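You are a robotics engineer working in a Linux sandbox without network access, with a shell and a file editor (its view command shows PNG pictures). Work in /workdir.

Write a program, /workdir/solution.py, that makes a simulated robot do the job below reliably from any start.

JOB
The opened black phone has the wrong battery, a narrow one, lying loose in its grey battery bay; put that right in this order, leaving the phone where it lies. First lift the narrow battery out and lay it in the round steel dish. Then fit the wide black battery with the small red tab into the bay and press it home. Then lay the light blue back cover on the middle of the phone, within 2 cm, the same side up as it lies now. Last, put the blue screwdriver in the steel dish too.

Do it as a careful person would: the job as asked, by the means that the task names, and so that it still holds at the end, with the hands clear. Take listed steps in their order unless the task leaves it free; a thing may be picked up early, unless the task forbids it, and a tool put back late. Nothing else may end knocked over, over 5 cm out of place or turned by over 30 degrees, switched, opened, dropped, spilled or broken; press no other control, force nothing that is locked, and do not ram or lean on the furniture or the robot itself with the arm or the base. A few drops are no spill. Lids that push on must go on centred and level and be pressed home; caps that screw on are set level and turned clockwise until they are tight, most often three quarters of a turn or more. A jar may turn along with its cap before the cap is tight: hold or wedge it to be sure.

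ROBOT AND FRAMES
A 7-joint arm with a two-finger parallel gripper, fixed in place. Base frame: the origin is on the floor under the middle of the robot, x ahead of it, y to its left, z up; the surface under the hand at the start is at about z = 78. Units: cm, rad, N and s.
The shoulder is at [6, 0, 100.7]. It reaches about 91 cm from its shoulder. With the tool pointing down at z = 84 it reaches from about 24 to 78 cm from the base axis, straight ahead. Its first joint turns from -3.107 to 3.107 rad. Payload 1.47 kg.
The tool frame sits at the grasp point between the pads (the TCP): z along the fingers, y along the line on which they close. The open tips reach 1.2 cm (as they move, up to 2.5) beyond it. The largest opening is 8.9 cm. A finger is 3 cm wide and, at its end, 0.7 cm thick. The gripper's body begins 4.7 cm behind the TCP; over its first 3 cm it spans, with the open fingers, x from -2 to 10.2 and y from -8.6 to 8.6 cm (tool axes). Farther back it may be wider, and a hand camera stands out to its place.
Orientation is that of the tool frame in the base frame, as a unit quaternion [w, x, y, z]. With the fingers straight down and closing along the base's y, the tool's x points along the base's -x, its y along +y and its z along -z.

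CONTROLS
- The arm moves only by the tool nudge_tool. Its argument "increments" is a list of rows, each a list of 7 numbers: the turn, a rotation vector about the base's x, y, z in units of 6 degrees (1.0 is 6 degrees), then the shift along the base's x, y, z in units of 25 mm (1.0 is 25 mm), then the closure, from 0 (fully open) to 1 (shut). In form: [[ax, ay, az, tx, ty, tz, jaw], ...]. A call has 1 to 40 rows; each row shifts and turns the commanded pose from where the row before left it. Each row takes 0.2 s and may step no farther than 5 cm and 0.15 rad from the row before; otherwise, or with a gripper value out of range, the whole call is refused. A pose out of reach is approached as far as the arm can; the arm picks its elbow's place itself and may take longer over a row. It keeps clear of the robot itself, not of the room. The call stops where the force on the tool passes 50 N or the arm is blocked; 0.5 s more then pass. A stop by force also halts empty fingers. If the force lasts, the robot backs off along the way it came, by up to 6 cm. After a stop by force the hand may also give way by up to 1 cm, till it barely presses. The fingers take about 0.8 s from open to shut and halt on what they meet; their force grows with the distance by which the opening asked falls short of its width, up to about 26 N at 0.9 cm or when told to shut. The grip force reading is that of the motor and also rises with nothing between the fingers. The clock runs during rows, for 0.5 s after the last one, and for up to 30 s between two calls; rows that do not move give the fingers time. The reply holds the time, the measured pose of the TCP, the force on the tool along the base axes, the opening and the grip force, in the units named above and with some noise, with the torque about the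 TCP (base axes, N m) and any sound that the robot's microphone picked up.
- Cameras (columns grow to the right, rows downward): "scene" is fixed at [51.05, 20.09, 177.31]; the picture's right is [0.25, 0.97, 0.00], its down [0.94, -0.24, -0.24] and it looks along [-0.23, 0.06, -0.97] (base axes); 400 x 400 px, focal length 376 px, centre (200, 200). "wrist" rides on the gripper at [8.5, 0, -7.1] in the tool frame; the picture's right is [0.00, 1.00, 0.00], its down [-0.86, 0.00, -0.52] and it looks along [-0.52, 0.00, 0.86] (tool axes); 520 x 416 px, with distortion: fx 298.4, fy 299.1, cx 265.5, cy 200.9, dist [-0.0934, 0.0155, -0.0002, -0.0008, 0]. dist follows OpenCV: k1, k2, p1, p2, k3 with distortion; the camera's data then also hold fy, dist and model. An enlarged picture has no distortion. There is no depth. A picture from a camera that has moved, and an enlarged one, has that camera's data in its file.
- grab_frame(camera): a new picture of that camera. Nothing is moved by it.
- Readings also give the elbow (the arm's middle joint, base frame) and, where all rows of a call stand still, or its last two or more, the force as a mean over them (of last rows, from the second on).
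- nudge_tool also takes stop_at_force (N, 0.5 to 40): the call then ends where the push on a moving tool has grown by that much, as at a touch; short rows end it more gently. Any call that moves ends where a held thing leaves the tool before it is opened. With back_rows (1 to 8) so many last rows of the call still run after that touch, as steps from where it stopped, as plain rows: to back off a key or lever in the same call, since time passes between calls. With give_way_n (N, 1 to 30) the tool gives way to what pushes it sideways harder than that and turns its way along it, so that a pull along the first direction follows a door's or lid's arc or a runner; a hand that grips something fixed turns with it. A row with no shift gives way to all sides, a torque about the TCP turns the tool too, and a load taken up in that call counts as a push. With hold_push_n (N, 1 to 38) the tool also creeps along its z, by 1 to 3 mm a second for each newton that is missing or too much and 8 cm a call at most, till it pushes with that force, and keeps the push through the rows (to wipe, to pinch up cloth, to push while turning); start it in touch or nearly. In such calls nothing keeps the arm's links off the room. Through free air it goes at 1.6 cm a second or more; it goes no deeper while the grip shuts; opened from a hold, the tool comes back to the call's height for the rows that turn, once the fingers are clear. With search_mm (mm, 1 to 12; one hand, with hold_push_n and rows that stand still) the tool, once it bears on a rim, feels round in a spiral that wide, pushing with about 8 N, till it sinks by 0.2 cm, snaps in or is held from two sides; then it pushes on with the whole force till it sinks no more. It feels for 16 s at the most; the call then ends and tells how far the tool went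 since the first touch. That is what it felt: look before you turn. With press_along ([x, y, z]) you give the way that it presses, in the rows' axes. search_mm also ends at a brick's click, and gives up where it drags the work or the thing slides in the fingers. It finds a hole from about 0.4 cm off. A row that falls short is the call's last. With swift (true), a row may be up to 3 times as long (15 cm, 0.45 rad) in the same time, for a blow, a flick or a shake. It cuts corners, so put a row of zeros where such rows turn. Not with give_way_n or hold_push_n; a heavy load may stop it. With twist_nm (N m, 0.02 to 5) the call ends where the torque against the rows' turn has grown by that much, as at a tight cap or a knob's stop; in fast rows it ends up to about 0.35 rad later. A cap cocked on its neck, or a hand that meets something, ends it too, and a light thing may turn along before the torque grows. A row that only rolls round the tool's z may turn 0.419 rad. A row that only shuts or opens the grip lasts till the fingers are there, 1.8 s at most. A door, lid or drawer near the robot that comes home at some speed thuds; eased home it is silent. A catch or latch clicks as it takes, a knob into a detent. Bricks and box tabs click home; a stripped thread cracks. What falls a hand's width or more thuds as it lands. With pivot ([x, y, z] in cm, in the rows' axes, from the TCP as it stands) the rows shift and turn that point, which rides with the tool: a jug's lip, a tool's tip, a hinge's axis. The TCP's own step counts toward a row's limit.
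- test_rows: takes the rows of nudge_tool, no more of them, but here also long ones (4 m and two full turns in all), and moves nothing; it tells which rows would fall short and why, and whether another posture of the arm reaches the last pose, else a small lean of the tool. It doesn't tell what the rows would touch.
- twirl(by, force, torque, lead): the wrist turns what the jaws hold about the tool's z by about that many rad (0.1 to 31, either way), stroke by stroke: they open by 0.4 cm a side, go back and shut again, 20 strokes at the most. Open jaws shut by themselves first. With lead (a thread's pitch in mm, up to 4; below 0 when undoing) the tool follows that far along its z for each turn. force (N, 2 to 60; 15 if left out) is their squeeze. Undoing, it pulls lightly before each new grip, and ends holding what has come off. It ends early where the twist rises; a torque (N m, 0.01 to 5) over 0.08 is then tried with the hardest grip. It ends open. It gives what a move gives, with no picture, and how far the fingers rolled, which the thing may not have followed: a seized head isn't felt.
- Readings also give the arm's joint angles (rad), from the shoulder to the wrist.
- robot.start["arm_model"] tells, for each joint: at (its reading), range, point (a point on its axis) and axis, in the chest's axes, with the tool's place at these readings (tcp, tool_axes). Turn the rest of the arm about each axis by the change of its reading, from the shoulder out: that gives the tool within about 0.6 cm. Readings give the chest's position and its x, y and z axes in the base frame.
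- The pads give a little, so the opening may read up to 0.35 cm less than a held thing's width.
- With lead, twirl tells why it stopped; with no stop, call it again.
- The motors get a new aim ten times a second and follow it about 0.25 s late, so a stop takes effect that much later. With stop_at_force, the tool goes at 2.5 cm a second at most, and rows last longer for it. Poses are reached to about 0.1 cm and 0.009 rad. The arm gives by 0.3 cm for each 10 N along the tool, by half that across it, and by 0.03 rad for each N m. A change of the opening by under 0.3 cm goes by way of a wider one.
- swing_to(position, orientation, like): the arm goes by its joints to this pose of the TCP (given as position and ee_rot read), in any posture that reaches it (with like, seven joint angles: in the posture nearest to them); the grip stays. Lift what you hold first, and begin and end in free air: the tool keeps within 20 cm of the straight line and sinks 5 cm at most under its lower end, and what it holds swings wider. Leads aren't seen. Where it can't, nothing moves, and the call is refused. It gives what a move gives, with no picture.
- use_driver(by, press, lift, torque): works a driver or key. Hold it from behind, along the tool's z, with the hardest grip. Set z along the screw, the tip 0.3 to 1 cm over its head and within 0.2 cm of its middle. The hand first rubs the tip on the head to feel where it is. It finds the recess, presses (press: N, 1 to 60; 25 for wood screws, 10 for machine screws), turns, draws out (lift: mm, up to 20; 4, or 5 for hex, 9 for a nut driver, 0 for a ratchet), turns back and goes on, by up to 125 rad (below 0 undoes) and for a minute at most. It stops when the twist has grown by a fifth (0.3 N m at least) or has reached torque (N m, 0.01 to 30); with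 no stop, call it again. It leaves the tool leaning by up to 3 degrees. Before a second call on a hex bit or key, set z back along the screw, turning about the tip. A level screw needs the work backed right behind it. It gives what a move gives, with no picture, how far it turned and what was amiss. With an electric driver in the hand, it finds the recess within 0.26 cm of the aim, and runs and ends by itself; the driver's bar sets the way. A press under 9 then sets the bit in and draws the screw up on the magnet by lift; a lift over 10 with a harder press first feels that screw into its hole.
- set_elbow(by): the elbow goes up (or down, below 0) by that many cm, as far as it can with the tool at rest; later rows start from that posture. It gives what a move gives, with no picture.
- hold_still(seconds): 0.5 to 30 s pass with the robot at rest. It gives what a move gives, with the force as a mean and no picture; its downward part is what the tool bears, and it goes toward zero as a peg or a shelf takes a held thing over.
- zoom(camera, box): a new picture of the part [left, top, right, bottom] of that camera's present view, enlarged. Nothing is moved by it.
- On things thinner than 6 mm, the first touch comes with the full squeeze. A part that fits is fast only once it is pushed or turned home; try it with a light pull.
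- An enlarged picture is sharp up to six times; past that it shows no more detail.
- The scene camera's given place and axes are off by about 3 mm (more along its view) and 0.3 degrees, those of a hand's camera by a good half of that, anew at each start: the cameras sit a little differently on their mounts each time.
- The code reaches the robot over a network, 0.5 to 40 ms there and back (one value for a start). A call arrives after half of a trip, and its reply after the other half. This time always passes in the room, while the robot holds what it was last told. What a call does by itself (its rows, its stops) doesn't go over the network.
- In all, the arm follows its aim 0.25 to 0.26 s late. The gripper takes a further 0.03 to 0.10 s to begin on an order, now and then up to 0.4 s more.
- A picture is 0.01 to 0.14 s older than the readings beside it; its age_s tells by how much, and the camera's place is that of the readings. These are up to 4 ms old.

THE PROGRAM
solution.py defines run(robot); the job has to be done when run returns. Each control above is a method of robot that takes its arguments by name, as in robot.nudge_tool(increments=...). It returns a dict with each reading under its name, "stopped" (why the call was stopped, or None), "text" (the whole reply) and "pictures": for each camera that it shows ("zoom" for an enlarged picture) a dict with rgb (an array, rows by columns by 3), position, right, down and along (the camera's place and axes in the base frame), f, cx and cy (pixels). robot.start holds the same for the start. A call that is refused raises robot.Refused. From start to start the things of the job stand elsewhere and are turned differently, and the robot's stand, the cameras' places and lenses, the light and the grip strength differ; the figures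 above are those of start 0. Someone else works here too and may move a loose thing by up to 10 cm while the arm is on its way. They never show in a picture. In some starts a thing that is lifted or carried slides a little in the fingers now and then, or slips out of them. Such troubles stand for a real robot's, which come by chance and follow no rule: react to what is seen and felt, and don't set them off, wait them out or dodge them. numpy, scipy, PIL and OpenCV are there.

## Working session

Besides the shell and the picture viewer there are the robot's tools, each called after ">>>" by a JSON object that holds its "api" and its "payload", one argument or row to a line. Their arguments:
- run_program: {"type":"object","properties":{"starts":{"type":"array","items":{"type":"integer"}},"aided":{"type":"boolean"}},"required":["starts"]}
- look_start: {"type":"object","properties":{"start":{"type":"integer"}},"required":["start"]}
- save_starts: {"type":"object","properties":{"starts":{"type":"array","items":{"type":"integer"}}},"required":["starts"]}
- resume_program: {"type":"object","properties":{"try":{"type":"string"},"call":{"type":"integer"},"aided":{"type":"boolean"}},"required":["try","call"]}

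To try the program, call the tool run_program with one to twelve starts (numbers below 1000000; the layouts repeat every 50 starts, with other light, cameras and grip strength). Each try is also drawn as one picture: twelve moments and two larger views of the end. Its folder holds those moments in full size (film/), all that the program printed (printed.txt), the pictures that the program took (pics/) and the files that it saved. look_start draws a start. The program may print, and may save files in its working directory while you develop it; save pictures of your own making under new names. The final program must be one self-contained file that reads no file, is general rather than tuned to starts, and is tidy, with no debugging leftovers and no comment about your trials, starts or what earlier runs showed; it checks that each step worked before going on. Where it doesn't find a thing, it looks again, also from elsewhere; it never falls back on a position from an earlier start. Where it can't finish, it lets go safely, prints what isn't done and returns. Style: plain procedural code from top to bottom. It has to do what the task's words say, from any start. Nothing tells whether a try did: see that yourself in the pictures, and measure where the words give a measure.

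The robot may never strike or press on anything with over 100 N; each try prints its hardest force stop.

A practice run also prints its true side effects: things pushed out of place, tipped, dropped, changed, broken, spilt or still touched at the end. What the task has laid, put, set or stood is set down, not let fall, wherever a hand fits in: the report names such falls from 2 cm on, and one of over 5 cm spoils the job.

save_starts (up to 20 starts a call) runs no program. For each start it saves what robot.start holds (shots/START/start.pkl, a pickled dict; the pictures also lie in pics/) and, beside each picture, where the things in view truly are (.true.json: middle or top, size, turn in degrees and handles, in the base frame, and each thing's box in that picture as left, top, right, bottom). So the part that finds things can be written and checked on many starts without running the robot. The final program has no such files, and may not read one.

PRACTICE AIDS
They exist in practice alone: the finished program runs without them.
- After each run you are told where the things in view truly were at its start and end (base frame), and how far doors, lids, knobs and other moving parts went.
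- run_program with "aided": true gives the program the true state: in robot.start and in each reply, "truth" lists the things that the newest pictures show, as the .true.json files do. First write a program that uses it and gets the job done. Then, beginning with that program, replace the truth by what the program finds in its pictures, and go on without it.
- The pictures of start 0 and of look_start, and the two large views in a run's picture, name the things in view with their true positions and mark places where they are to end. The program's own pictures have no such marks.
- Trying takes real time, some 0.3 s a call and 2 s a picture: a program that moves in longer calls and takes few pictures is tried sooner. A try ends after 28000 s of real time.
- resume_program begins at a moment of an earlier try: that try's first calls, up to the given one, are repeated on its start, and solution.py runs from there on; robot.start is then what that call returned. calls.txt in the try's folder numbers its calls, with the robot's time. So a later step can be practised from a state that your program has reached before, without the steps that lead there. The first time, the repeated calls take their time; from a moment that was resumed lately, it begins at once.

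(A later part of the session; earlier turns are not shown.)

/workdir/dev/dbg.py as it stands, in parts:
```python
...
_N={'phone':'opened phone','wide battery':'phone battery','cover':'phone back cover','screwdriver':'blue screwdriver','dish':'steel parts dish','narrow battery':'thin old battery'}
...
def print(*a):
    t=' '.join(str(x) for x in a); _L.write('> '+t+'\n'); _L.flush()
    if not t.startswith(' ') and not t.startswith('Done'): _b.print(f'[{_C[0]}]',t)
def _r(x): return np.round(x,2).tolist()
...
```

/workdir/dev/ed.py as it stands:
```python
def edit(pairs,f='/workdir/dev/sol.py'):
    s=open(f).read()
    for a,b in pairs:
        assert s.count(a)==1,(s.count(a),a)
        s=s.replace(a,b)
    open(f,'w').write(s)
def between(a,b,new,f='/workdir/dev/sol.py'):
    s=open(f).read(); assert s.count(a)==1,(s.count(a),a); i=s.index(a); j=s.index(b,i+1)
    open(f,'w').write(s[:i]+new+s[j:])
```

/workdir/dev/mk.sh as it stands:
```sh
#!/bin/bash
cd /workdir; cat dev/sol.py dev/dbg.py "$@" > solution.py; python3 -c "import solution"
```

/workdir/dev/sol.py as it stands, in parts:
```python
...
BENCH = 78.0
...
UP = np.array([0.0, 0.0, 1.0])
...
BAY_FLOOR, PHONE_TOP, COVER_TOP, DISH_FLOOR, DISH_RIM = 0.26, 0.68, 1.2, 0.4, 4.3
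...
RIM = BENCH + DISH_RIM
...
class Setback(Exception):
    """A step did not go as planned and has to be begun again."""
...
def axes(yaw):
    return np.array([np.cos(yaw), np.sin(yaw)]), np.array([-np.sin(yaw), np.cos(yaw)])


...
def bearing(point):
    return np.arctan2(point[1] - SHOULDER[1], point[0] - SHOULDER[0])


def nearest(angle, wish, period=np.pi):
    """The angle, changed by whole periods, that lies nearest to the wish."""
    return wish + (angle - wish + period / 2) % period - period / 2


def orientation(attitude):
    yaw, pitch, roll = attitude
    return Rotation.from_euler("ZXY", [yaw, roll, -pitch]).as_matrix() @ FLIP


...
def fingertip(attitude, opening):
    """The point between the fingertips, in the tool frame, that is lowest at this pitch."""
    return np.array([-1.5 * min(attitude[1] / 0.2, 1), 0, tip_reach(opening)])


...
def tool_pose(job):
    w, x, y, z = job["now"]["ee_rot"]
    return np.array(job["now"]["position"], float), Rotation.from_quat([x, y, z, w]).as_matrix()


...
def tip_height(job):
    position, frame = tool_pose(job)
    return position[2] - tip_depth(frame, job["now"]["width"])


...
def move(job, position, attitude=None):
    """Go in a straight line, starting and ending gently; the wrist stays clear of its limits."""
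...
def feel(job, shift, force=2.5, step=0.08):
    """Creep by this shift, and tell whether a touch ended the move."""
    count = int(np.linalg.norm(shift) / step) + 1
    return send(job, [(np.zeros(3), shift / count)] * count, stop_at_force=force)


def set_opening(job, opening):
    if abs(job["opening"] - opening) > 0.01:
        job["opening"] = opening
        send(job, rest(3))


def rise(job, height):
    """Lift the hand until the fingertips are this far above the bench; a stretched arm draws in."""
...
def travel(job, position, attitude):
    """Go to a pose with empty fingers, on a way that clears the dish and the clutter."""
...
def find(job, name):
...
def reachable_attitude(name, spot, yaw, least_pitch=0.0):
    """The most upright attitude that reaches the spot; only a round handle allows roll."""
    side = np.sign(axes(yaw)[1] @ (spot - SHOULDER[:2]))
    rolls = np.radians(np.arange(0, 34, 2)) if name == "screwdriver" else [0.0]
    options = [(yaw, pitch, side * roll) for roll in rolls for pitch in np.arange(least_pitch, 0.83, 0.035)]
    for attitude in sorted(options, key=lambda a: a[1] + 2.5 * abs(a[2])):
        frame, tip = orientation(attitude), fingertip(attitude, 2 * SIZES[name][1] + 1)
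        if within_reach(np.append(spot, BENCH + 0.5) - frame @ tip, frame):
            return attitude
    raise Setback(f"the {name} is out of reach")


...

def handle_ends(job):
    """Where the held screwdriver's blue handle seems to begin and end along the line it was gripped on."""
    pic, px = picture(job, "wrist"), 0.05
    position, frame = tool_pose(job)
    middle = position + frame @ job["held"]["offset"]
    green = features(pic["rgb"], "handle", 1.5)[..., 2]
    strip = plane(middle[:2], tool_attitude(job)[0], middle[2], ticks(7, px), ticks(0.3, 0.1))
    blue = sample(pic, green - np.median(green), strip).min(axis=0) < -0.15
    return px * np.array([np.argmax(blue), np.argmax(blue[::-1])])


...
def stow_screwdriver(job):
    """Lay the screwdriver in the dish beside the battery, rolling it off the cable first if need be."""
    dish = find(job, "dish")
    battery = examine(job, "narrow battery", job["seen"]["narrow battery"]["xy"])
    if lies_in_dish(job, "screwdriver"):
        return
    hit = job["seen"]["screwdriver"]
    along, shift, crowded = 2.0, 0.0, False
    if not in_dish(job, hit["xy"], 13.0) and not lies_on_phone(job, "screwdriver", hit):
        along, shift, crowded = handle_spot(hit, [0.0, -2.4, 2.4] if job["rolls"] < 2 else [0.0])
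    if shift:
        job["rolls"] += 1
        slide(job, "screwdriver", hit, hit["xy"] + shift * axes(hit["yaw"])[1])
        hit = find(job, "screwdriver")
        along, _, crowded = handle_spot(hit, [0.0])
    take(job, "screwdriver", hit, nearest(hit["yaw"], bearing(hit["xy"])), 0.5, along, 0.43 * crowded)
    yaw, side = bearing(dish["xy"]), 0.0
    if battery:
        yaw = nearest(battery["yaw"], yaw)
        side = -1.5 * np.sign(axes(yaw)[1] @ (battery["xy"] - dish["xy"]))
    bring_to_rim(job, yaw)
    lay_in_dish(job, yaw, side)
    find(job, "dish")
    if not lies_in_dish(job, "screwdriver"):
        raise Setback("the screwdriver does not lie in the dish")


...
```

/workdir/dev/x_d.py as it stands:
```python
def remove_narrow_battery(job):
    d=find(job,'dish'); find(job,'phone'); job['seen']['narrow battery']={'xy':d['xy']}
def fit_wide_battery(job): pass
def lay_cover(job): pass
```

>>> {"api": "run_program", "payload": {
  "starts": [51,87,54,73,64,59,216],
  "aided": true
}}

```text
start 51: the program ran to its end; ended at 283 s after 110 calls; force stops 0; side effects: none; picture: runs/036_start51/film.png
truly, at the start (base frame, cm): thin old battery middle [63.0, 10.0, 78.5], turned -90.0 degrees; steel parts dish middle [61.0, -17.8, 80.1], turned -167.0 degrees; opened phone middle [63.0, 10.0, 78.4], turned -90.0 degrees; phone back cover middle [62.5, 42.4, 78.3], turned -90.0 degrees; blue screwdriver middle [83.6, -22.8, 78.5], turned -86.0 degrees
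truly, at the end (base frame, cm): thin old battery middle [62.0, -15.9, 78.6], turned -108.0 degrees; steel parts dish middle [61.0, -17.8, 80.1], turned -167.0 degrees; phone back cover middle [62.9, 10.1, 79.1], turned -90.0 degrees; blue screwdriver middle [60.5, -19.3, 78.9], turned -107.0 degrees; charging cable middle [78.6, 5.6, 78.2]; label backing strip middle [93.5, 5.3, 78.0]; rubber band middle [92.0, -4.6, 80.4], turned -62.0 degrees; yellow parts tray middle [92.4, -7.3, 79.0], turned -94.0 degrees; short old battery middle [93.3, -8.3, 79.5], turned -88.0 degrees; speaker frame middle [95.2, -5.1, 80.5], turned -62.0 degrees; plastic pry tool middle [97.9, -0.2, 78.8], turned -70.0 degrees; old toothbrush middle [99.7, -0.5, 79.1], turned -83.0 degrees; tape scrap middle [84.9, 40.9, 78.8], turned -108.0 degrees; spares case middle [95.1, -12.0, 80.5], turned -107.0 degrees; shield can middle [87.5, 39.0, 78.4], turned -116.0 degrees; fine tweezers middle [84.2, 42.2, 78.2], turned 57.0 degrees
truly, parts that move: phone power button slides from 0 (shut) to 1 (open) mm: -0 at the start, -0 to -0 on the way, -0 at the end; charger switch turns from -9 (shut) to 9 (open) degrees: -9 at the start, -9 to -9 on the way, -9 at the end
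[92] ends [4.3, 1.5] [83.6, -22.9, 78.5] [85.89, -22.72, 80.97]
[95] ends [4.3, 1.5] [74.8, -20.7, 83.3] [77.02, -21.42, 85.82]
[110] calls 110 cpu 103

start 87: the program ran to its end; ended at 373 s after 137 calls; force stops 0; side effects: none; picture: runs/036_start87/film.png
truly, at the start (base frame, cm): thin old battery middle [33.9, 55.1, 78.5], turned -45.0 degrees; steel parts dish middle [61.6, 22.7, 80.1], turned 176.0 degrees; opened phone middle [33.9, 55.2, 78.4], turned -45.0 degrees; phone back cover middle [4.8, 80.7, 78.3], turned -45.0 degrees; blue screwdriver middle [39.4, 64.9, 78.5], turned -137.0 degrees; phone battery middle [38.9, 41.7, 78.2], turned -45.0 degrees
truly, at the end (base frame, cm): thin old battery middle [60.8, 24.7, 78.6], turned -68.0 degrees; steel parts dish middle [61.6, 22.7, 80.1], turned 176.0 degrees; phone back cover middle [33.9, 55.0, 79.1], turned -45.0 degrees; blue screwdriver middle [62.4, 21.5, 78.9], turned 112.0 degrees; charging cable middle [48.0, 63.1, 78.2]; rubber band middle [64.7, 65.4, 80.4], turned -17.0 degrees; label backing strip middle [58.8, 73.4, 78.0]; rubber band middle [64.3, 66.6, 80.2], turned -45.0 degrees; usb plug middle [19.8, 85.7, 110.0], turned 153.0 degrees; earbud middle [22.1, 86.3, 112.1], turned 175.0 degrees; yellow parts tray middle [67.0, 63.8, 79.0], turned -48.0 degrees; short old battery middle [68.3, 63.7, 79.5], turned -43.0 degrees; speaker frame middle [67.4, 67.3, 80.5], turned -17.0 degrees; plastic pry tool middle [65.7, 72.7, 78.8], turned -25.0 degrees; old toothbrush middle [67.3, 73.8, 79.1], turned -38.0 degrees; usb plug middle [24.2, 92.7, 106.6], turned 174.0 degrees
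truly, parts that move: charger switch turns from -9 (shut) to 9 (open) degrees: -9 at the start, -9 to -9 on the way, -9 at the end; phone power button slides from 0 (shut) to 1 (open) mm: -0 at the start, -0 to -0 on the way, -0 at the end
[21] Setback: the narrow battery left the fingers
[29] slide narrow battery [41.06, 47.42] -> [43.88, 46.4] 0.0
[35] Setback: there was no room for the fingers round the narrow battery
[120] ends [0.65, 4.2] [39.3, 64.9, 78.5] [40.08, 63.89, 80.55]
[123] ends [0.6, 4.15] [57.5, 30.9, 83.2] [56.27, 30.32, 85.31]
[137] calls 137 cpu 121

start 54: the program ran to its end; ended at 359 s after 136 calls; force stops 0; side effects: none; picture: runs/036_start54/film.png
truly, at the start (base frame, cm): thin old battery middle [37.4, 51.6, 78.5], turned -45.0 degrees; steel parts dish middle [46.3, 20.3, 80.1], turned 146.0 degrees; opened phone middle [37.5, 51.6, 78.4], turned -45.0 degrees; phone back cover middle [27.6, 57.6, 78.3], turned -45.0 degrees; blue screwdriver middle [54.0, 59.0, 78.5], turned -48.0 degrees; phone battery middle [42.4, 38.2, 78.2], turned -45.0 degrees
truly, at the end (base frame, cm): thin old battery middle [45.1, 22.1, 78.6], turned -63.0 degrees; steel parts dish middle [46.3, 20.3, 80.1], turned 146.0 degrees; opened phone middle [37.5, 51.7, 78.4], turned -45.0 degrees; phone back cover middle [37.3, 51.9, 79.1], turned -45.0 degrees; blue screwdriver middle [47.3, 19.1, 78.9], turned -63.0 degrees; phone power button middle [40.9, 49.9, 78.4], slid to -0.0 (shut 0.0, open 0.1); charging cable middle [51.6, 59.6, 78.2]; label backing strip middle [62.3, 69.9, 78.0]; rubber band middle [68.3, 61.9, 80.4], turned -17.0 degrees; rubber band middle [67.9, 63.1, 80.2], turned -45.0 degrees; yellow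 parts tray middle [70.5, 60.2, 79.0], turned -48.0 degrees; speaker frame middle [70.9, 63.8, 80.5], turned -17.0 degrees; short old battery middle [71.8, 60.2, 79.5], turned -43.0 degrees; flex cable middle [68.9, 69.1, 79.1], turned -48.0 degrees; plastic pry tool middle [69.3, 69.1, 78.8], turned -25.0 degrees; old toothbrush middle [70.8, 70.3, 79.1], turned -38.0 degrees
truly, parts that move: phone power button slides from 0 (shut) to 1 (open) mm: -0 at the start, -0 to -0 on the way, -0 at the end
[44] Setback: the wide battery left the fingers
[52] slide wide battery [39.85, 43.76] -> [40.37, 40.81] 0.0
[58] Setback: there was no room for the fingers round the wide battery
[102] Setback: the cover left the fingers
[119] ends [4.3, 1.5] [53.9, 58.8, 78.5] [56.08, 60.72, 80.87]
[122] ends [4.7, 1.25] [48.6, 30.9, 83.1] [50.94, 32.1, 85.7]
[136] calls 136 cpu 130

start 73: the program ran to its end; ended at 343 s after 128 calls; force stops 0; side effects: none; picture: runs/036_start73/film.png
truly, at the start (base frame, cm): thin old battery middle [30.4, 51.6, 78.5], turned -45.0 degrees; steel parts dish middle [61.4, 10.2, 80.1], turned 33.0 degrees; opened phone middle [30.4, 51.6, 78.4], turned -45.0 degrees; phone back cover middle [6.9, 74.8, 78.3], turned -45.0 degrees; blue screwdriver middle [60.2, 37.2, 78.9], turned -126.0 degrees; phone battery middle [35.3, 38.2, 78.2], turned -45.0 degrees; phone power button middle [33.8, 49.9, 78.4], slid to -0.0 (shut 0.0, open 0.1); board cover middle [34.0, 55.2, 78.6], turned -45.0 degrees; charging cable middle [44.5, 59.6, 78.2]; rubber band middle [61.2, 61.9, 80.4], turned -17.0 degrees; tape scrap middle [70.2, 53.6, 78.1], turned -130.0 degrees; yellow parts tray middle [63.5, 60.2, 79.0],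 turned -48.0 degrees; short old battery middle [64.7, 60.2, 79.5], turned -43.0 degrees; rubber band middle [60.8, 63.1, 80.2], turned -45.0 degrees; spares case middle [68.6, 58.8, 80.5], turned -62.0 degrees
truly, at the end (base frame, cm): thin old battery middle [61.5, 12.2, 78.6], turned -80.0 degrees; steel parts dish middle [61.4, 10.2, 80.1], turned 33.0 degrees; phone back cover middle [30.4, 51.6, 79.1], turned -45.0 degrees; blue screwdriver middle [61.8, 8.7, 78.9], turned 9.0 degrees; charging cable middle [44.6, 59.1, 78.2]; rubber band middle [61.2, 61.9, 80.4], turned -17.0 degrees; label backing strip middle [55.3, 69.9, 78.0]; yellow parts tray middle [63.5, 60.2, 79.0], turned -48.0 degrees; short old battery middle [64.7, 60.2, 79.5], turned -43.0 degrees; speaker frame middle [63.8, 63.8, 80.5], turned -17.0 degrees; plastic pry tool middle [62.2, 69.1, 78.8], turned -25.0 degrees; old toothbrush middle [63.7, 70.2, 79.1], turned -38.0 degrees; spares case middle [68.6, 58.8, 80.5], turned -62.0 degrees; tape scrap middle [23.9, 89.0, 78.8], turned -63.0 degrees; shield can middle [27.2, 89.5, 78.4], turned -71.0 degrees; big old battery middle [67.3, 64.3, 80.1], turned -48.0 degrees
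truly, parts that move: phone power button slides from 0 (shut) to 1 (open) mm: -0 at the start, -0 to -0 on the way, -0 at the end; charger switch turns from -9 (shut) to 9 (open) degrees: -9 at the start, -9 to -9 on the way, -9 at the end
[93] slide screwdriver [60.19, 37.16] -> [62.54, 37.65] 0.0
[110] ends [4.65, 1.25] [62.6, 38.0, 78.5] [61.88, 39.76, 80.51]
[113] ends [4.45, 1.2] [61.7, 19.2, 83.3] [63.64, 19.54, 85.3]
[128] calls 128 cpu 109

start 64: the program ran to its end; ended at 320 s after 117 calls; force stops 0; side effects: none; picture: runs/036_start64/film.png
truly, at the start (base frame, cm): thin old battery middle [33.9, 48.1, 78.5], turned -45.0 degrees; steel parts dish middle [66.5, 9.2, 80.1], turned -139.0 degrees; opened phone middle [33.9, 48.1, 78.4], turned -45.0 degrees; phone back cover middle [9.6, 73.3, 78.3], turned -45.0 degrees; blue screwdriver middle [68.8, 38.6, 78.5], turned -45.0 degrees; phone battery middle [38.9, 34.7, 78.2], turned -45.0 degrees; board cover middle [37.5, 51.7, 78.6], turned -45.0 degrees; charging cable middle [48.0, 56.1, 78.2]
truly, at the end (base frame, cm): thin old battery middle [66.3, 11.5, 78.6], turned -79.0 degrees; steel parts dish middle [66.5, 9.2, 80.1], turned -139.0 degrees; opened phone middle [33.9, 48.1, 78.4], turned -45.0 degrees; phone back cover middle [33.8, 48.5, 79.1], turned -45.0 degrees; blue screwdriver middle [66.3, 7.7, 78.9], turned -82.0 degrees; phone power button middle [37.4, 46.4, 78.4], slid to -0.0 (shut 0.0, open 0.1); charging cable middle [48.0, 56.1, 78.2]; label backing strip middle [58.8, 66.4, 78.0]; yellow parts tray middle [67.0, 56.7, 79.0], turned -48.0 degrees; speaker frame middle [67.4, 60.2, 80.5], turned -17.0 degrees; short old battery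 middle [68.3, 56.6, 79.5], turned -43.0 degrees; plastic pry tool middle [65.7, 65.6, 78.8], turned -25.0 degrees; old toothbrush middle [67.3, 66.7, 79.1], turned -38.0 degrees; spares case middle [72.1, 55.2, 80.5], turned -62.0 degrees; shield can middle [30.7, 86.0, 78.4], turned -71.0 degrees; big old battery middle [70.9, 60.7, 80.1], turned -48.0 degrees
truly, parts that move: phone power button slides from 0 (shut) to 1 (open) mm: -0 at the start, -0 to -0 on the way, -0 at the end
[100] ends [3.9, 1.55] [68.7, 38.4, 78.5] [70.88, 40.67, 80.79]
[103] ends [3.75, 1.6] [66.9, 18.7, 83.5] [70.01, 19.21, 85.85]
[117] calls 117 cpu 124

start 59: the program ran to its end; ended at 296 s after 112 calls; force stops 0; side effects: none; picture: runs/036_start59/film.png
truly, at the start (base frame, cm): thin old battery middle [30.4, 51.6, 78.5], turned -45.0 degrees; steel parts dish middle [53.9, 18.3, 80.1], turned -109.0 degrees; opened phone middle [30.4, 51.6, 78.4], turned -45.0 degrees; phone back cover middle [12.8, 57.6, 78.3], turned -45.0 degrees; blue screwdriver middle [56.1, 51.9, 78.5], turned -139.0 degrees; phone battery middle [35.3, 38.2, 78.2], turned -45.0 degrees; board cover middle [34.0, 55.2, 78.6], turned -45.0 degrees
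truly, at the end (base frame, cm): thin old battery middle [53.2, 20.2, 78.6], turned -69.0 degrees; steel parts dish middle [53.9, 18.3, 80.1], turned -109.0 degrees; phone back cover middle [30.4, 51.6, 79.1], turned -45.0 degrees; blue screwdriver middle [54.6, 17.0, 78.9], turned 110.0 degrees; charging cable middle [44.5, 59.6, 78.2]; rubber band middle [61.2, 61.9, 80.4], turned -17.0 degrees; label backing strip middle [55.3, 69.9, 78.0]; rubber band middle [60.8, 63.1, 80.2], turned -45.0 degrees; yellow parts tray middle [63.5, 60.2, 79.0], turned -48.0 degrees; short old battery middle [64.7, 60.2, 79.5], turned -43.0 degrees; speaker frame middle [63.8, 63.8, 80.5], turned -17.0 degrees; old toothbrush middle [63.7, 70.2, 79.1], turned -38.0 degrees; spares case middle [68.6, 58.8, 80.5], turned -62.0 degrees; big old battery middle [67.3, 64.3, 80.1], turned -48.0 degrees; tape scrap middle [70.2, 53.6, 78.1], turned -130.0 degrees
truly, parts that move: phone power button slides from 0 (shut) to 1 (open) mm: -0 at the start, -0 to -0 on the way, -0 at the end
[95] ends [0.5, 4.25] [56.0, 51.9, 78.5] [57.39, 50.23, 80.6]
[98] ends [0.4, 4.25] [54.8, 28.2, 83.3] [52.88, 27.44, 85.47]
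[112] calls 112 cpu 105

start 216: the program ran to its end; ended at 777 s after 276 calls; force stops 0; side effects: none; picture: runs/036_start216/film.png
truly, at the start (base frame, cm): thin old battery middle [37.4, 51.6, 78.5], turned -45.0 degrees; steel parts dish middle [62.5, 22.8, 80.1], turned 180.0 degrees; opened phone middle [37.5, 51.6, 78.4], turned -45.0 degrees; phone back cover middle [4.4, 69.2, 78.3], turned -45.0 degrees; blue screwdriver middle [58.0, 64.9, 78.5], turned -143.0 degrees; phone battery middle [42.4, 38.2, 78.2], turned -45.0 degrees; board cover middle [41.1, 55.2, 78.6], turned -45.0 degrees
truly, at the end (base frame, cm): thin old battery middle [61.9, 24.9, 78.6], turned -68.0 degrees; steel parts dish middle [62.5, 22.8, 80.1], turned 180.0 degrees; opened phone middle [37.5, 51.7, 78.4], turned -45.0 degrees; phone back cover middle [37.4, 51.7, 79.1], turned -46.0 degrees; blue screwdriver middle [59.3, 66.1, 78.5], turned -127.0 degrees; charging cable middle [51.6, 59.6, 78.2]; rubber band middle [67.9, 63.1, 80.2], turned -45.0 degrees; rubber band middle [68.3, 61.9, 80.4], turned -17.0 degrees; label backing strip middle [62.3, 69.9, 78.0]; speaker frame middle [70.9, 63.8, 80.5], turned -17.0 degrees; flex cable middle [68.9, 69.1, 79.1], turned -48.0 degrees; safety pin middle [65.1, 72.7, 78.1], turned -43.0 degrees; yellow parts tray middle [70.5, 60.2, 79.0], turned -48.0 degrees; plastic pry tool middle [69.3, 69.1, 78.8], turned -25.0 degrees; short old battery middle [71.8, 60.2, 79.5], turned -43.0 degrees; old toothbrush middle [70.8, 70.3, 79.1], turned -38.0 degrees
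truly, parts that move: charger switch turns from -9 (shut) to 9 (open) degrees: -9 at the start, -9 to -9 on the way, -9 at the end; phone power button slides from 0 (shut) to 1 (open) mm: -0 at the start, -0 to -0 on the way, -0 at the end
[17] Setback: the narrow battery seems to have moved
[85] Setback: the cover left the fingers
[125] ends [0.8, 4.35] [58.0, 65.0, 78.5] [58.18, 62.86, 80.8]
[126] Setback: the screwdriver left the fingers
[145] ends [0.8, 4.4] [58.0, 65.1, 78.5] [58.11, 63.15, 80.83]
[146] Setback: the screwdriver left the fingers
[165] ends [0.75, 4.35] [58.3, 65.3, 78.5] [58.48, 62.98, 80.7]
[166] Setback: the screwdriver left the fingers
[185] ends [0.75, 4.35] [58.2, 65.3, 78.5] [58.48, 62.95, 80.76]
[186] Setback: the screwdriver left the fingers
[205] Setback: a move ended early: stopped in row 5: the held thing left the tool; the commanded pose is now the measured one
[215] Setback: the screwdriver is out of reach
[221] Setback: the screwdriver is out of reach
[227] Setback: the screwdriver is out of reach
[233] Setback: the screwdriver is out of reach
[239] Setback: the screwdriver is out of reach
[245] Setback: the screwdriver is out of reach
[251] Setback: the screwdriver is out of reach
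[257] Setback: the screwdriver is out of reach
[263] Setback: the screwdriver is out of reach
[269] Setback: the screwdriver is out of reach
[275] Setback: the screwdriver is out of reach
[275] Not done: screwdriver into the dish; cover still on the phone
[276] calls 276 cpu 302
```

```bash
cd /workdir && cp dev/sol.py solution.py; for s in 51 87 54 73 64 59 216; do echo == $s; grep -E "took|Setback|Done|Not done" runs/036_start$s/log.txt | cut -c1-130; done
```

```text
== 51
>   [19] took narrow battery tip -0.03 3.56 27.7 [-0.09, -0.0, 2.24] [0.0, 0.0, 0.0]
> Done: narrow battery into the dish
>   [42] took wide battery tip 0.03 6.17 28.2 [0.02, -0.0, 1.89] [0.25, 0.0, 0.0]
> Done: wide battery pressed home
>   [69] took cover tip 0.03 7.58 25.5 [0.02, -0.0, 1.45] [0.0, 0.0, 0.0]
> Done: cover onto the phone
>   [91] took screwdriver tip 0.03 1.0 27.5 [-3.15, -0.0, 0.92] [4.5, 32.09, 0.0]
> Done: screwdriver into the dish
> Done: cover still on the phone
== 87
>   [19] took narrow battery tip -0.02 3.56 27.7 [0.04, -0.0, 2.26] [45.0, 0.0, 0.0]
> Setback: the narrow battery left the fingers
> Setback: there was no room for the fingers round the narrow battery
>   [48] took narrow battery tip -0.02 3.5 26.7 [0.02, 0.0, 2.26] [38.5, 0.0, 0.0]
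> Done: narrow battery into the dish
>   [71] took wide battery tip 0.02 6.19 27.8 [0.01, -0.0, 1.87] [44.5, 0.0, 0.0]
> Done: wide battery pressed home
>   [97] took cover tip 0.02 7.57 27.7 [-1.54, -0.0, 1.34] [45.0, 38.1, 0.0]
> Done: cover onto the phone
>   [119] took screwdriver tip -0.01 1.01 27.9 [1.14, 0.0, 2.03] [133.0, 0.0, -2.0]
> Done: screwdriver into the dish
> Done: cover still on the phone
== 54
>   [19] took narrow battery tip -0.02 3.51 21.8 [0.01, -0.0, 2.26] [45.0, 0.0, 0.0]
> Done: narrow battery into the dish
>   [42] took wide battery tip 0.02 6.1 22.2 [0.06, 0.0, 1.89] [45.25, 0.0, 0.0]
> Setback: the wide battery left the fingers
> Setback: there was no room for the fingers round the wide battery
>   [71] took wide battery tip 0.0 6.16 21.8 [0.01, 0.0, 1.87] [45.5, 0.0, 0.0]
> Done: wide battery pressed home
>   [98] took cover tip 0.02 7.55 21.5 [-0.05, 0.0, 1.45] [45.0, 0.0, 0.0]
> Setback: the cover left the fingers
> Done: cover onto the phone
>   [118] took screwdriver tip 0.01 0.98 21.8 [-3.31, -0.0, 1.4] [42.0, 18.05, 0.0]
> Done: screwdriver into the dish
> Done: cover still on the phone
== 73
>   [19] took narrow battery tip -0.04 3.52 27.3 [0.01, -0.0, 2.24] [45.0, 0.0, 0.0]
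> Done: narrow battery into the dish
>   [42] took wide battery tip 0.03 6.17 27.3 [0.04, -0.0, 1.9] [45.25, 0.0, 0.0]
> Done: wide battery pressed home
>   [76] took cover tip 0.02 7.54 26.6 [-1.51, -0.0, 1.43] [45.0, 14.04, 0.0]
> Done: cover onto the phone
>   [109] took screwdriver tip -0.01 0.99 27.6 [-2.0, -0.0, 1.99] [111.5, 0.0, 0.0]
> Done: screwdriver into the dish
> Done: cover still on the phone
== 64
>   [18] took narrow battery tip -0.01 3.53 27.8 [0.06, -0.0, 2.28] [45.0, 0.0, 0.0]
> Done: narrow battery into the dish
>   [46] took wide battery tip 0.0 6.11 28.2 [-0.04, -0.0, 1.89] [45.0, 0.0, 0.0]
> Done: wide battery pressed home
>   [75] took cover tip 0.01 7.55 27.9 [-1.18, 0.0, 1.47] [45.0, 8.02, 0.0]
> Done: cover onto the phone
>   [99] took screwdriver tip -0.02 1.01 28.1 [-3.33, -0.0, 1.5] [45.0, 14.04, 0.0]
> Done: screwdriver into the dish
> Done: cover still on the phone
== 59
>   [18] took narrow battery tip -0.0 3.53 28.1 [-0.01, 0.0, 2.27] [45.0, 0.0, 0.0]
> Done: narrow battery into the dish
>   [42] took wide battery tip 0.01 6.14 27.9 [0.05, 0.0, 1.88] [45.0, 0.0, 0.0]
> Done: wide battery pressed home
>   [72] took cover tip 0.02 7.57 27.0 [-0.02, 0.0, 1.44] [45.0, 0.0, 0.0]
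> Done: cover onto the phone
>   [94] took screwdriver tip 0.04 1.03 28.1 [1.97, 0.0, 2.09] [131.5, 0.0, -2.0]
> Done: screwdriver into the dish
> Done: cover still on the phone
== 216
> Setback: the narrow battery seems to have moved
>   [29] took narrow battery tip -0.03 3.53 27.6 [-0.01, 0.0, 2.24] [45.0, 0.0, 0.0]
> Done: narrow battery into the dish
>   [53] took wide battery tip -0.0 6.11 27.5 [-0.05, -0.0, 1.88] [45.0, 0.0, 0.0]
> Done: wide battery pressed home
>   [83] took cover tip 0.03 7.55 27.1 [-0.08, -0.0, 1.46] [45.0, 0.0, 0.0]
> Setback: the cover left the fingers
>   [101] took cover tip 0.01 7.56 26.8 [-0.03, 0.0, 1.43] [45.0, 0.0, 0.0]
> Done: cover onto the phone
>   [124] took screwdriver tip -0.01 0.93 27.8 [1.75, -0.0, 2.57] [126.5, 2.01, -26.0]
> Setback: the screwdriver left the fingers
>   [144] took screwdriver tip -0.02 0.92 27.9 [1.42, 0.0, 2.68] [127.5, 4.01, -26.0]
> Setback: the screwdriver left the fingers
>   [164] took screwdriver tip -0.06 0.9 27.7 [1.98, 0.0, 2.49] [126.5, 0.0, -28.0]
> Setback: the screwdriver left the fingers
>   [184] took screwdriver tip -0.01 0.92 28.0 [2.01, -0.0, 2.53] [126.5, 0.0, -28.0]
> Setback: the screwdriver left the fingers
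> Setback: a move ended early: stopped in row 5: the held thing left the tool; the commanded pose is now the measured one
> Setback: the screwdriver is out of reach
> Setback: the screwdriver is out of reach
> Setback: the screwdriver is out of reach
> Setback: the screwdriver is out of reach
> Setback: the screwdriver is out of reach
> Setback: the screwdriver is out of reach
> Setback: the screwdriver is out of reach
> Setback: the screwdriver is out of reach
> Setback: the screwdriver is out of reach
> Setback: the screwdriver is out of reach
> Setback: the screwdriver is out of reach
> Not done: screwdriver into the dish; cover still on the phone
```

```bash
cd /workdir && sed -n '/124 nudge/,/127 nudge/p' runs/036_start216/log.txt | cut -c1-170; cat > dev/x_f.py <<'EOF'

def _truth(job):
    t=[t for t in job['robot'].grab_frame(camera='wrist')['truth'] if t['name']==_N['screwdriver']]
    return t and (t[0]['centre'],t[0]['yaw'])
def remove_narrow_battery(job):
    find(job,'dish'); find(job,'phone')
    hit=find(job,'screwdriver'); spot=hit['xy']+2*axes(hit['yaw'])[0]
    out=axes(bearing(spot))[0]; behind=spot+1.9*out
    attitude=reachable_attitude('cover',behind,bearing(spot)); frame=orientation(attitude)
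    contact=np.append(behind,BENCH)-frame@fingertip(attitude,2.0); back=frame[:,2]/frame[2,2]
    print('rake',_r(np.degrees(attitude)),_truth(job))
    travel(job,contact+5*back,attitude); set_opening(job,2.0)
    move(job,contact+2.2*UP,attitude)
    t=feel(job,-2.6*UP); print('down',t,round(tip_height(job),2),_truth(job))
    move(job,tool_pose(job)[0]+0.2*UP)
    for k in range(3):
        t=feel(job,np.append(-2.5*out,0),8.0,0.2); print('drag',t,round(tip_height(job),2),job['now']['contact_force'],_truth(job))
        if t: break
    rise(job,3)
def fit_wide_battery(job): pass
def lay_cover(job): pass
def stow_screwdriver(job): pass
EOF
dev/mk.sh dev/x_f.py
```

```text
124 nudge n5 d[-0.02, 0.07, -0.08] jaw1.00 -> [58.18, 62.86, 80.8] w0.93 g27.8 f[0.3, -1.4, 3.1] q[0.9, 1.3, 0.1, 0.7, -0.2, 0.8, -1.2] 
>   [124] took screwdriver tip -0.01 0.93 27.8 [1.75, -0.0, 2.57] [126.5, 2.01, -26.0]
125 grab_frame wrist
> ends [0.8, 4.35] [58.0, 65.0, 78.5] [58.18, 62.86, 80.8]
126 nudge n5 d[-0.13, -0.15, 5.08] jaw1.00 -> [58.1, 62.88, 83.27] w0.0 g22.5 f[0.2, 0.5, 0.5] q[0.9, 1.2, 0.1, 0.7, -0.2, 0.8, -1.2] stopped in row 3: the held thing lef
>   [126] stop stopped in row 3: the held thing left the tool; the commanded pose is  [] [58.1, 62.88, 83.27] 0.0 [0.2, 0.5, 0.5]
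> Setback: the screwdriver left the fingers
127 nudge n3 d[0.0, 0.0, 0.0] jaw0.91 -> [58.03, 62.85, 83.08] w0.79 g0.0 f[0.7, -0.3, -0.1] q[0.9, 1.2, 0.1, 0.7, -0.2, 0.8, -1.2] 
```

>>> {"api": "run_program", "payload": {
  "starts": [216,16],
  "aided": true
}}

```text
start 216: the program ran to its end; ended at 70 s after 22 calls; force stops 0; side effects: none; picture: runs/037_start216/film.png
truly, at the start (base frame, cm): thin old battery middle [37.4, 51.6, 78.5], turned -45.0 degrees; steel parts dish middle [62.5, 22.8, 80.1], turned 180.0 degrees; opened phone middle [37.5, 51.6, 78.4], turned -45.0 degrees; phone back cover middle [4.4, 69.2, 78.3], turned -45.0 degrees; blue screwdriver middle [58.0, 64.9, 78.5], turned -143.0 degrees; phone battery middle [42.4, 38.2, 78.2], turned -45.0 degrees; board cover middle [41.1, 55.2, 78.6], turned -45.0 degrees
truly, at the end (base frame, cm): thin old battery middle [37.4, 51.6, 78.5], turned -45.0 degrees; steel parts dish middle [62.5, 22.8, 80.1], turned 180.0 degrees; opened phone middle [37.5, 51.6, 78.4], turned -45.0 degrees; phone back cover middle [4.4, 69.2, 78.3], turned -45.0 degrees; blue screwdriver middle [53.6, 57.9, 78.5], turned -102.0 degrees; charging cable middle [51.6, 59.6, 78.2]; rubber band middle [68.3, 61.9, 80.4], turned -17.0 degrees; rubber band middle [67.9, 63.1, 80.2], turned -45.0 degrees; label backing strip middle [62.3, 69.9, 78.0]; speaker frame middle [70.9, 63.8, 80.5], turned -17.0 degrees; board cover middle [41.1, 55.2, 78.6], turned -45.0 degrees; yellow parts tray middle [70.5, 60.2, 79.0], turned -48.0 degrees; short old battery middle [71.8, 60.2, 79.5], turned -43.0 degrees; flex cable middle [68.9, 69.1, 79.1], turned -48.0 degrees; plastic pry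 tool middle [69.3, 69.1, 78.8], turned -25.0 degrees; old toothbrush middle [70.8, 70.2, 79.1], turned -38.0 degrees
truly, parts that move: charger switch turns from -9 (shut) to 9 (open) degrees: -9 at the start, -9 to -9 on the way, -9 at the end; phone power button slides from 0 (shut) to 1 (open) mm: -0 at the start, -0 to -0 on the way, -0 at the end
[8] rake [50.02, 38.1, 0.0] ([58.0, 64.9, 78.5], -143.0)
[13] down True 78.01 ([58.0, 64.9, 78.5], -143.0)
[16] drag False 78.15 [0.8, 0.3, 0.7] ([56.5, 63.2, 78.5], -125.0)
[18] drag False 78.21 [-0.7, 1.3, 2.9] ([54.9, 60.8, 78.5], -118.0)
[20] drag False 78.25 [0.2, 0.3, 0.4] ([53.6, 57.9, 78.5], -102.0)
[22] calls 22 cpu 32

start 16: the program ran to its end; ended at 70 s after 22 calls; force stops 0; side effects: none; picture: runs/037_start16/film.png
truly, at the start (base frame, cm): thin old battery middle [37.4, 51.6, 78.5], turned -45.0 degrees; steel parts dish middle [62.5, 22.8, 80.1], turned 180.0 degrees; opened phone middle [37.5, 51.6, 78.4], turned -45.0 degrees; phone back cover middle [4.4, 69.2, 78.3], turned -45.0 degrees; blue screwdriver middle [58.0, 64.9, 78.5], turned -143.0 degrees; phone battery middle [42.4, 38.2, 78.2], turned -45.0 degrees; board cover middle [41.1, 55.2, 78.6], turned -45.0 degrees; usb plug middle [23.3, 82.2, 110.0], turned 153.0 degrees
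truly, at the end (base frame, cm): steel parts dish middle [62.5, 22.8, 80.1], turned 180.0 degrees; opened phone middle [37.5, 51.6, 78.4], turned -45.0 degrees; phone back cover middle [4.4, 69.2, 78.3], turned -45.0 degrees; blue screwdriver middle [54.5, 56.7, 78.5], turned -83.0 degrees; charging cable middle [51.6, 59.6, 78.2]; rubber band middle [68.3, 61.9, 80.4], turned -17.0 degrees; rubber band middle [67.9, 63.1, 80.2], turned -45.0 degrees; label backing strip middle [62.3, 69.9, 78.0]; speaker frame middle [70.9, 63.8, 80.5], turned -17.0 degrees; board cover middle [41.1, 55.2, 78.6], turned -45.0 degrees; yellow parts tray middle [70.5, 60.2, 79.0], turned -48.0 degrees; short old battery middle [71.8, 60.2, 79.5], turned -43.0 degrees; flex cable middle [68.9, 69.1, 79.1], turned -48.0 degrees; plastic pry tool middle [69.3, 69.1, 78.8], turned -25.0 degrees; safety pin middle [65.1, 72.7, 78.1], turned -43.0 degrees; old toothbrush middle [70.8, 70.2, 79.1], turned -38.0 degrees
truly, parts that move: charger switch turns from -9 (shut) to 9 (open) degrees: -9 at the start, -9 to -9 on the way, -9 at the end; phone power button slides from 0 (shut) to 1 (open) mm: -0 at the start, -0 to -0 on the way, -0 at the end
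[8] rake [50.05, 38.1, 0.0] ([58.0, 64.9, 78.5], -143.0)
[13] down True 77.99 ([58.0, 64.9, 78.5], -143.0)
[16] drag False 78.24 [0.3, 0.1, 0.4] ([56.5, 63.0, 78.5], -124.0)
[18] drag False 78.16 [-0.3, 0.2, -0.1] ([54.8, 59.8, 78.5], -105.0)
[20] drag False 78.18 [0.2, 0.0, 0.1] ([54.5, 56.8, 78.5], -83.0)
[22] calls 22 cpu 32
```

```bash
cd /workdir && python3 - <<'EOF'
import sys; sys.path.insert(0,'dev')
from ed import *
edit([("np.radians(np.arange(0, 34, 2))","np.radians(np.arange(0, 46, 2))"),
('''def handle_ends(job):''','''def rake_in(job, hit):
    """Draw the screwdriver nearer if the hand would have to roll too far to get round its handle."""
    name, opening = "screwdriver", 0.6
    handle = hit["xy"] + 2.0 * axes(hit["yaw"])[0]
    if abs(reachable_attitude(name, handle, nearest(hit["yaw"], bearing(handle)))[2]) < 0.33:
        return
    outward = axes(bearing(handle))[0]
    behind = handle + 1.8 * outward
    attitude = reachable_attitude(name, behind, bearing(handle))
    travel(job, np.append(behind, RIM + 1.0) - orientation(attitude) @ fingertip(attitude, opening), attitude)
    set_opening(job, opening)
    feel(job, -(DISH_RIM + 1.4) * UP, step=0.1)
    move(job, tool_pose(job)[0] + 0.2 * UP)
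    job["seen"][name] = {"xy": hit["xy"] - 3.0 * outward}
    feel(job, np.append(-4.5 * outward, 0.0), 8.0, 0.2)
    raise Setback("the screwdriver lay too far out for a firm grip")


def handle_ends(job):'''),
('''    hit = job["seen"]["screwdriver"]
    along, shift''','''    hit = job["seen"]["screwdriver"]
    rake_in(job, hit)
    along, shift''')])
EOF
awk 'length>115' dev/sol.py; dev/mk.sh dev/x_d.py
```

```text
(no output)
```

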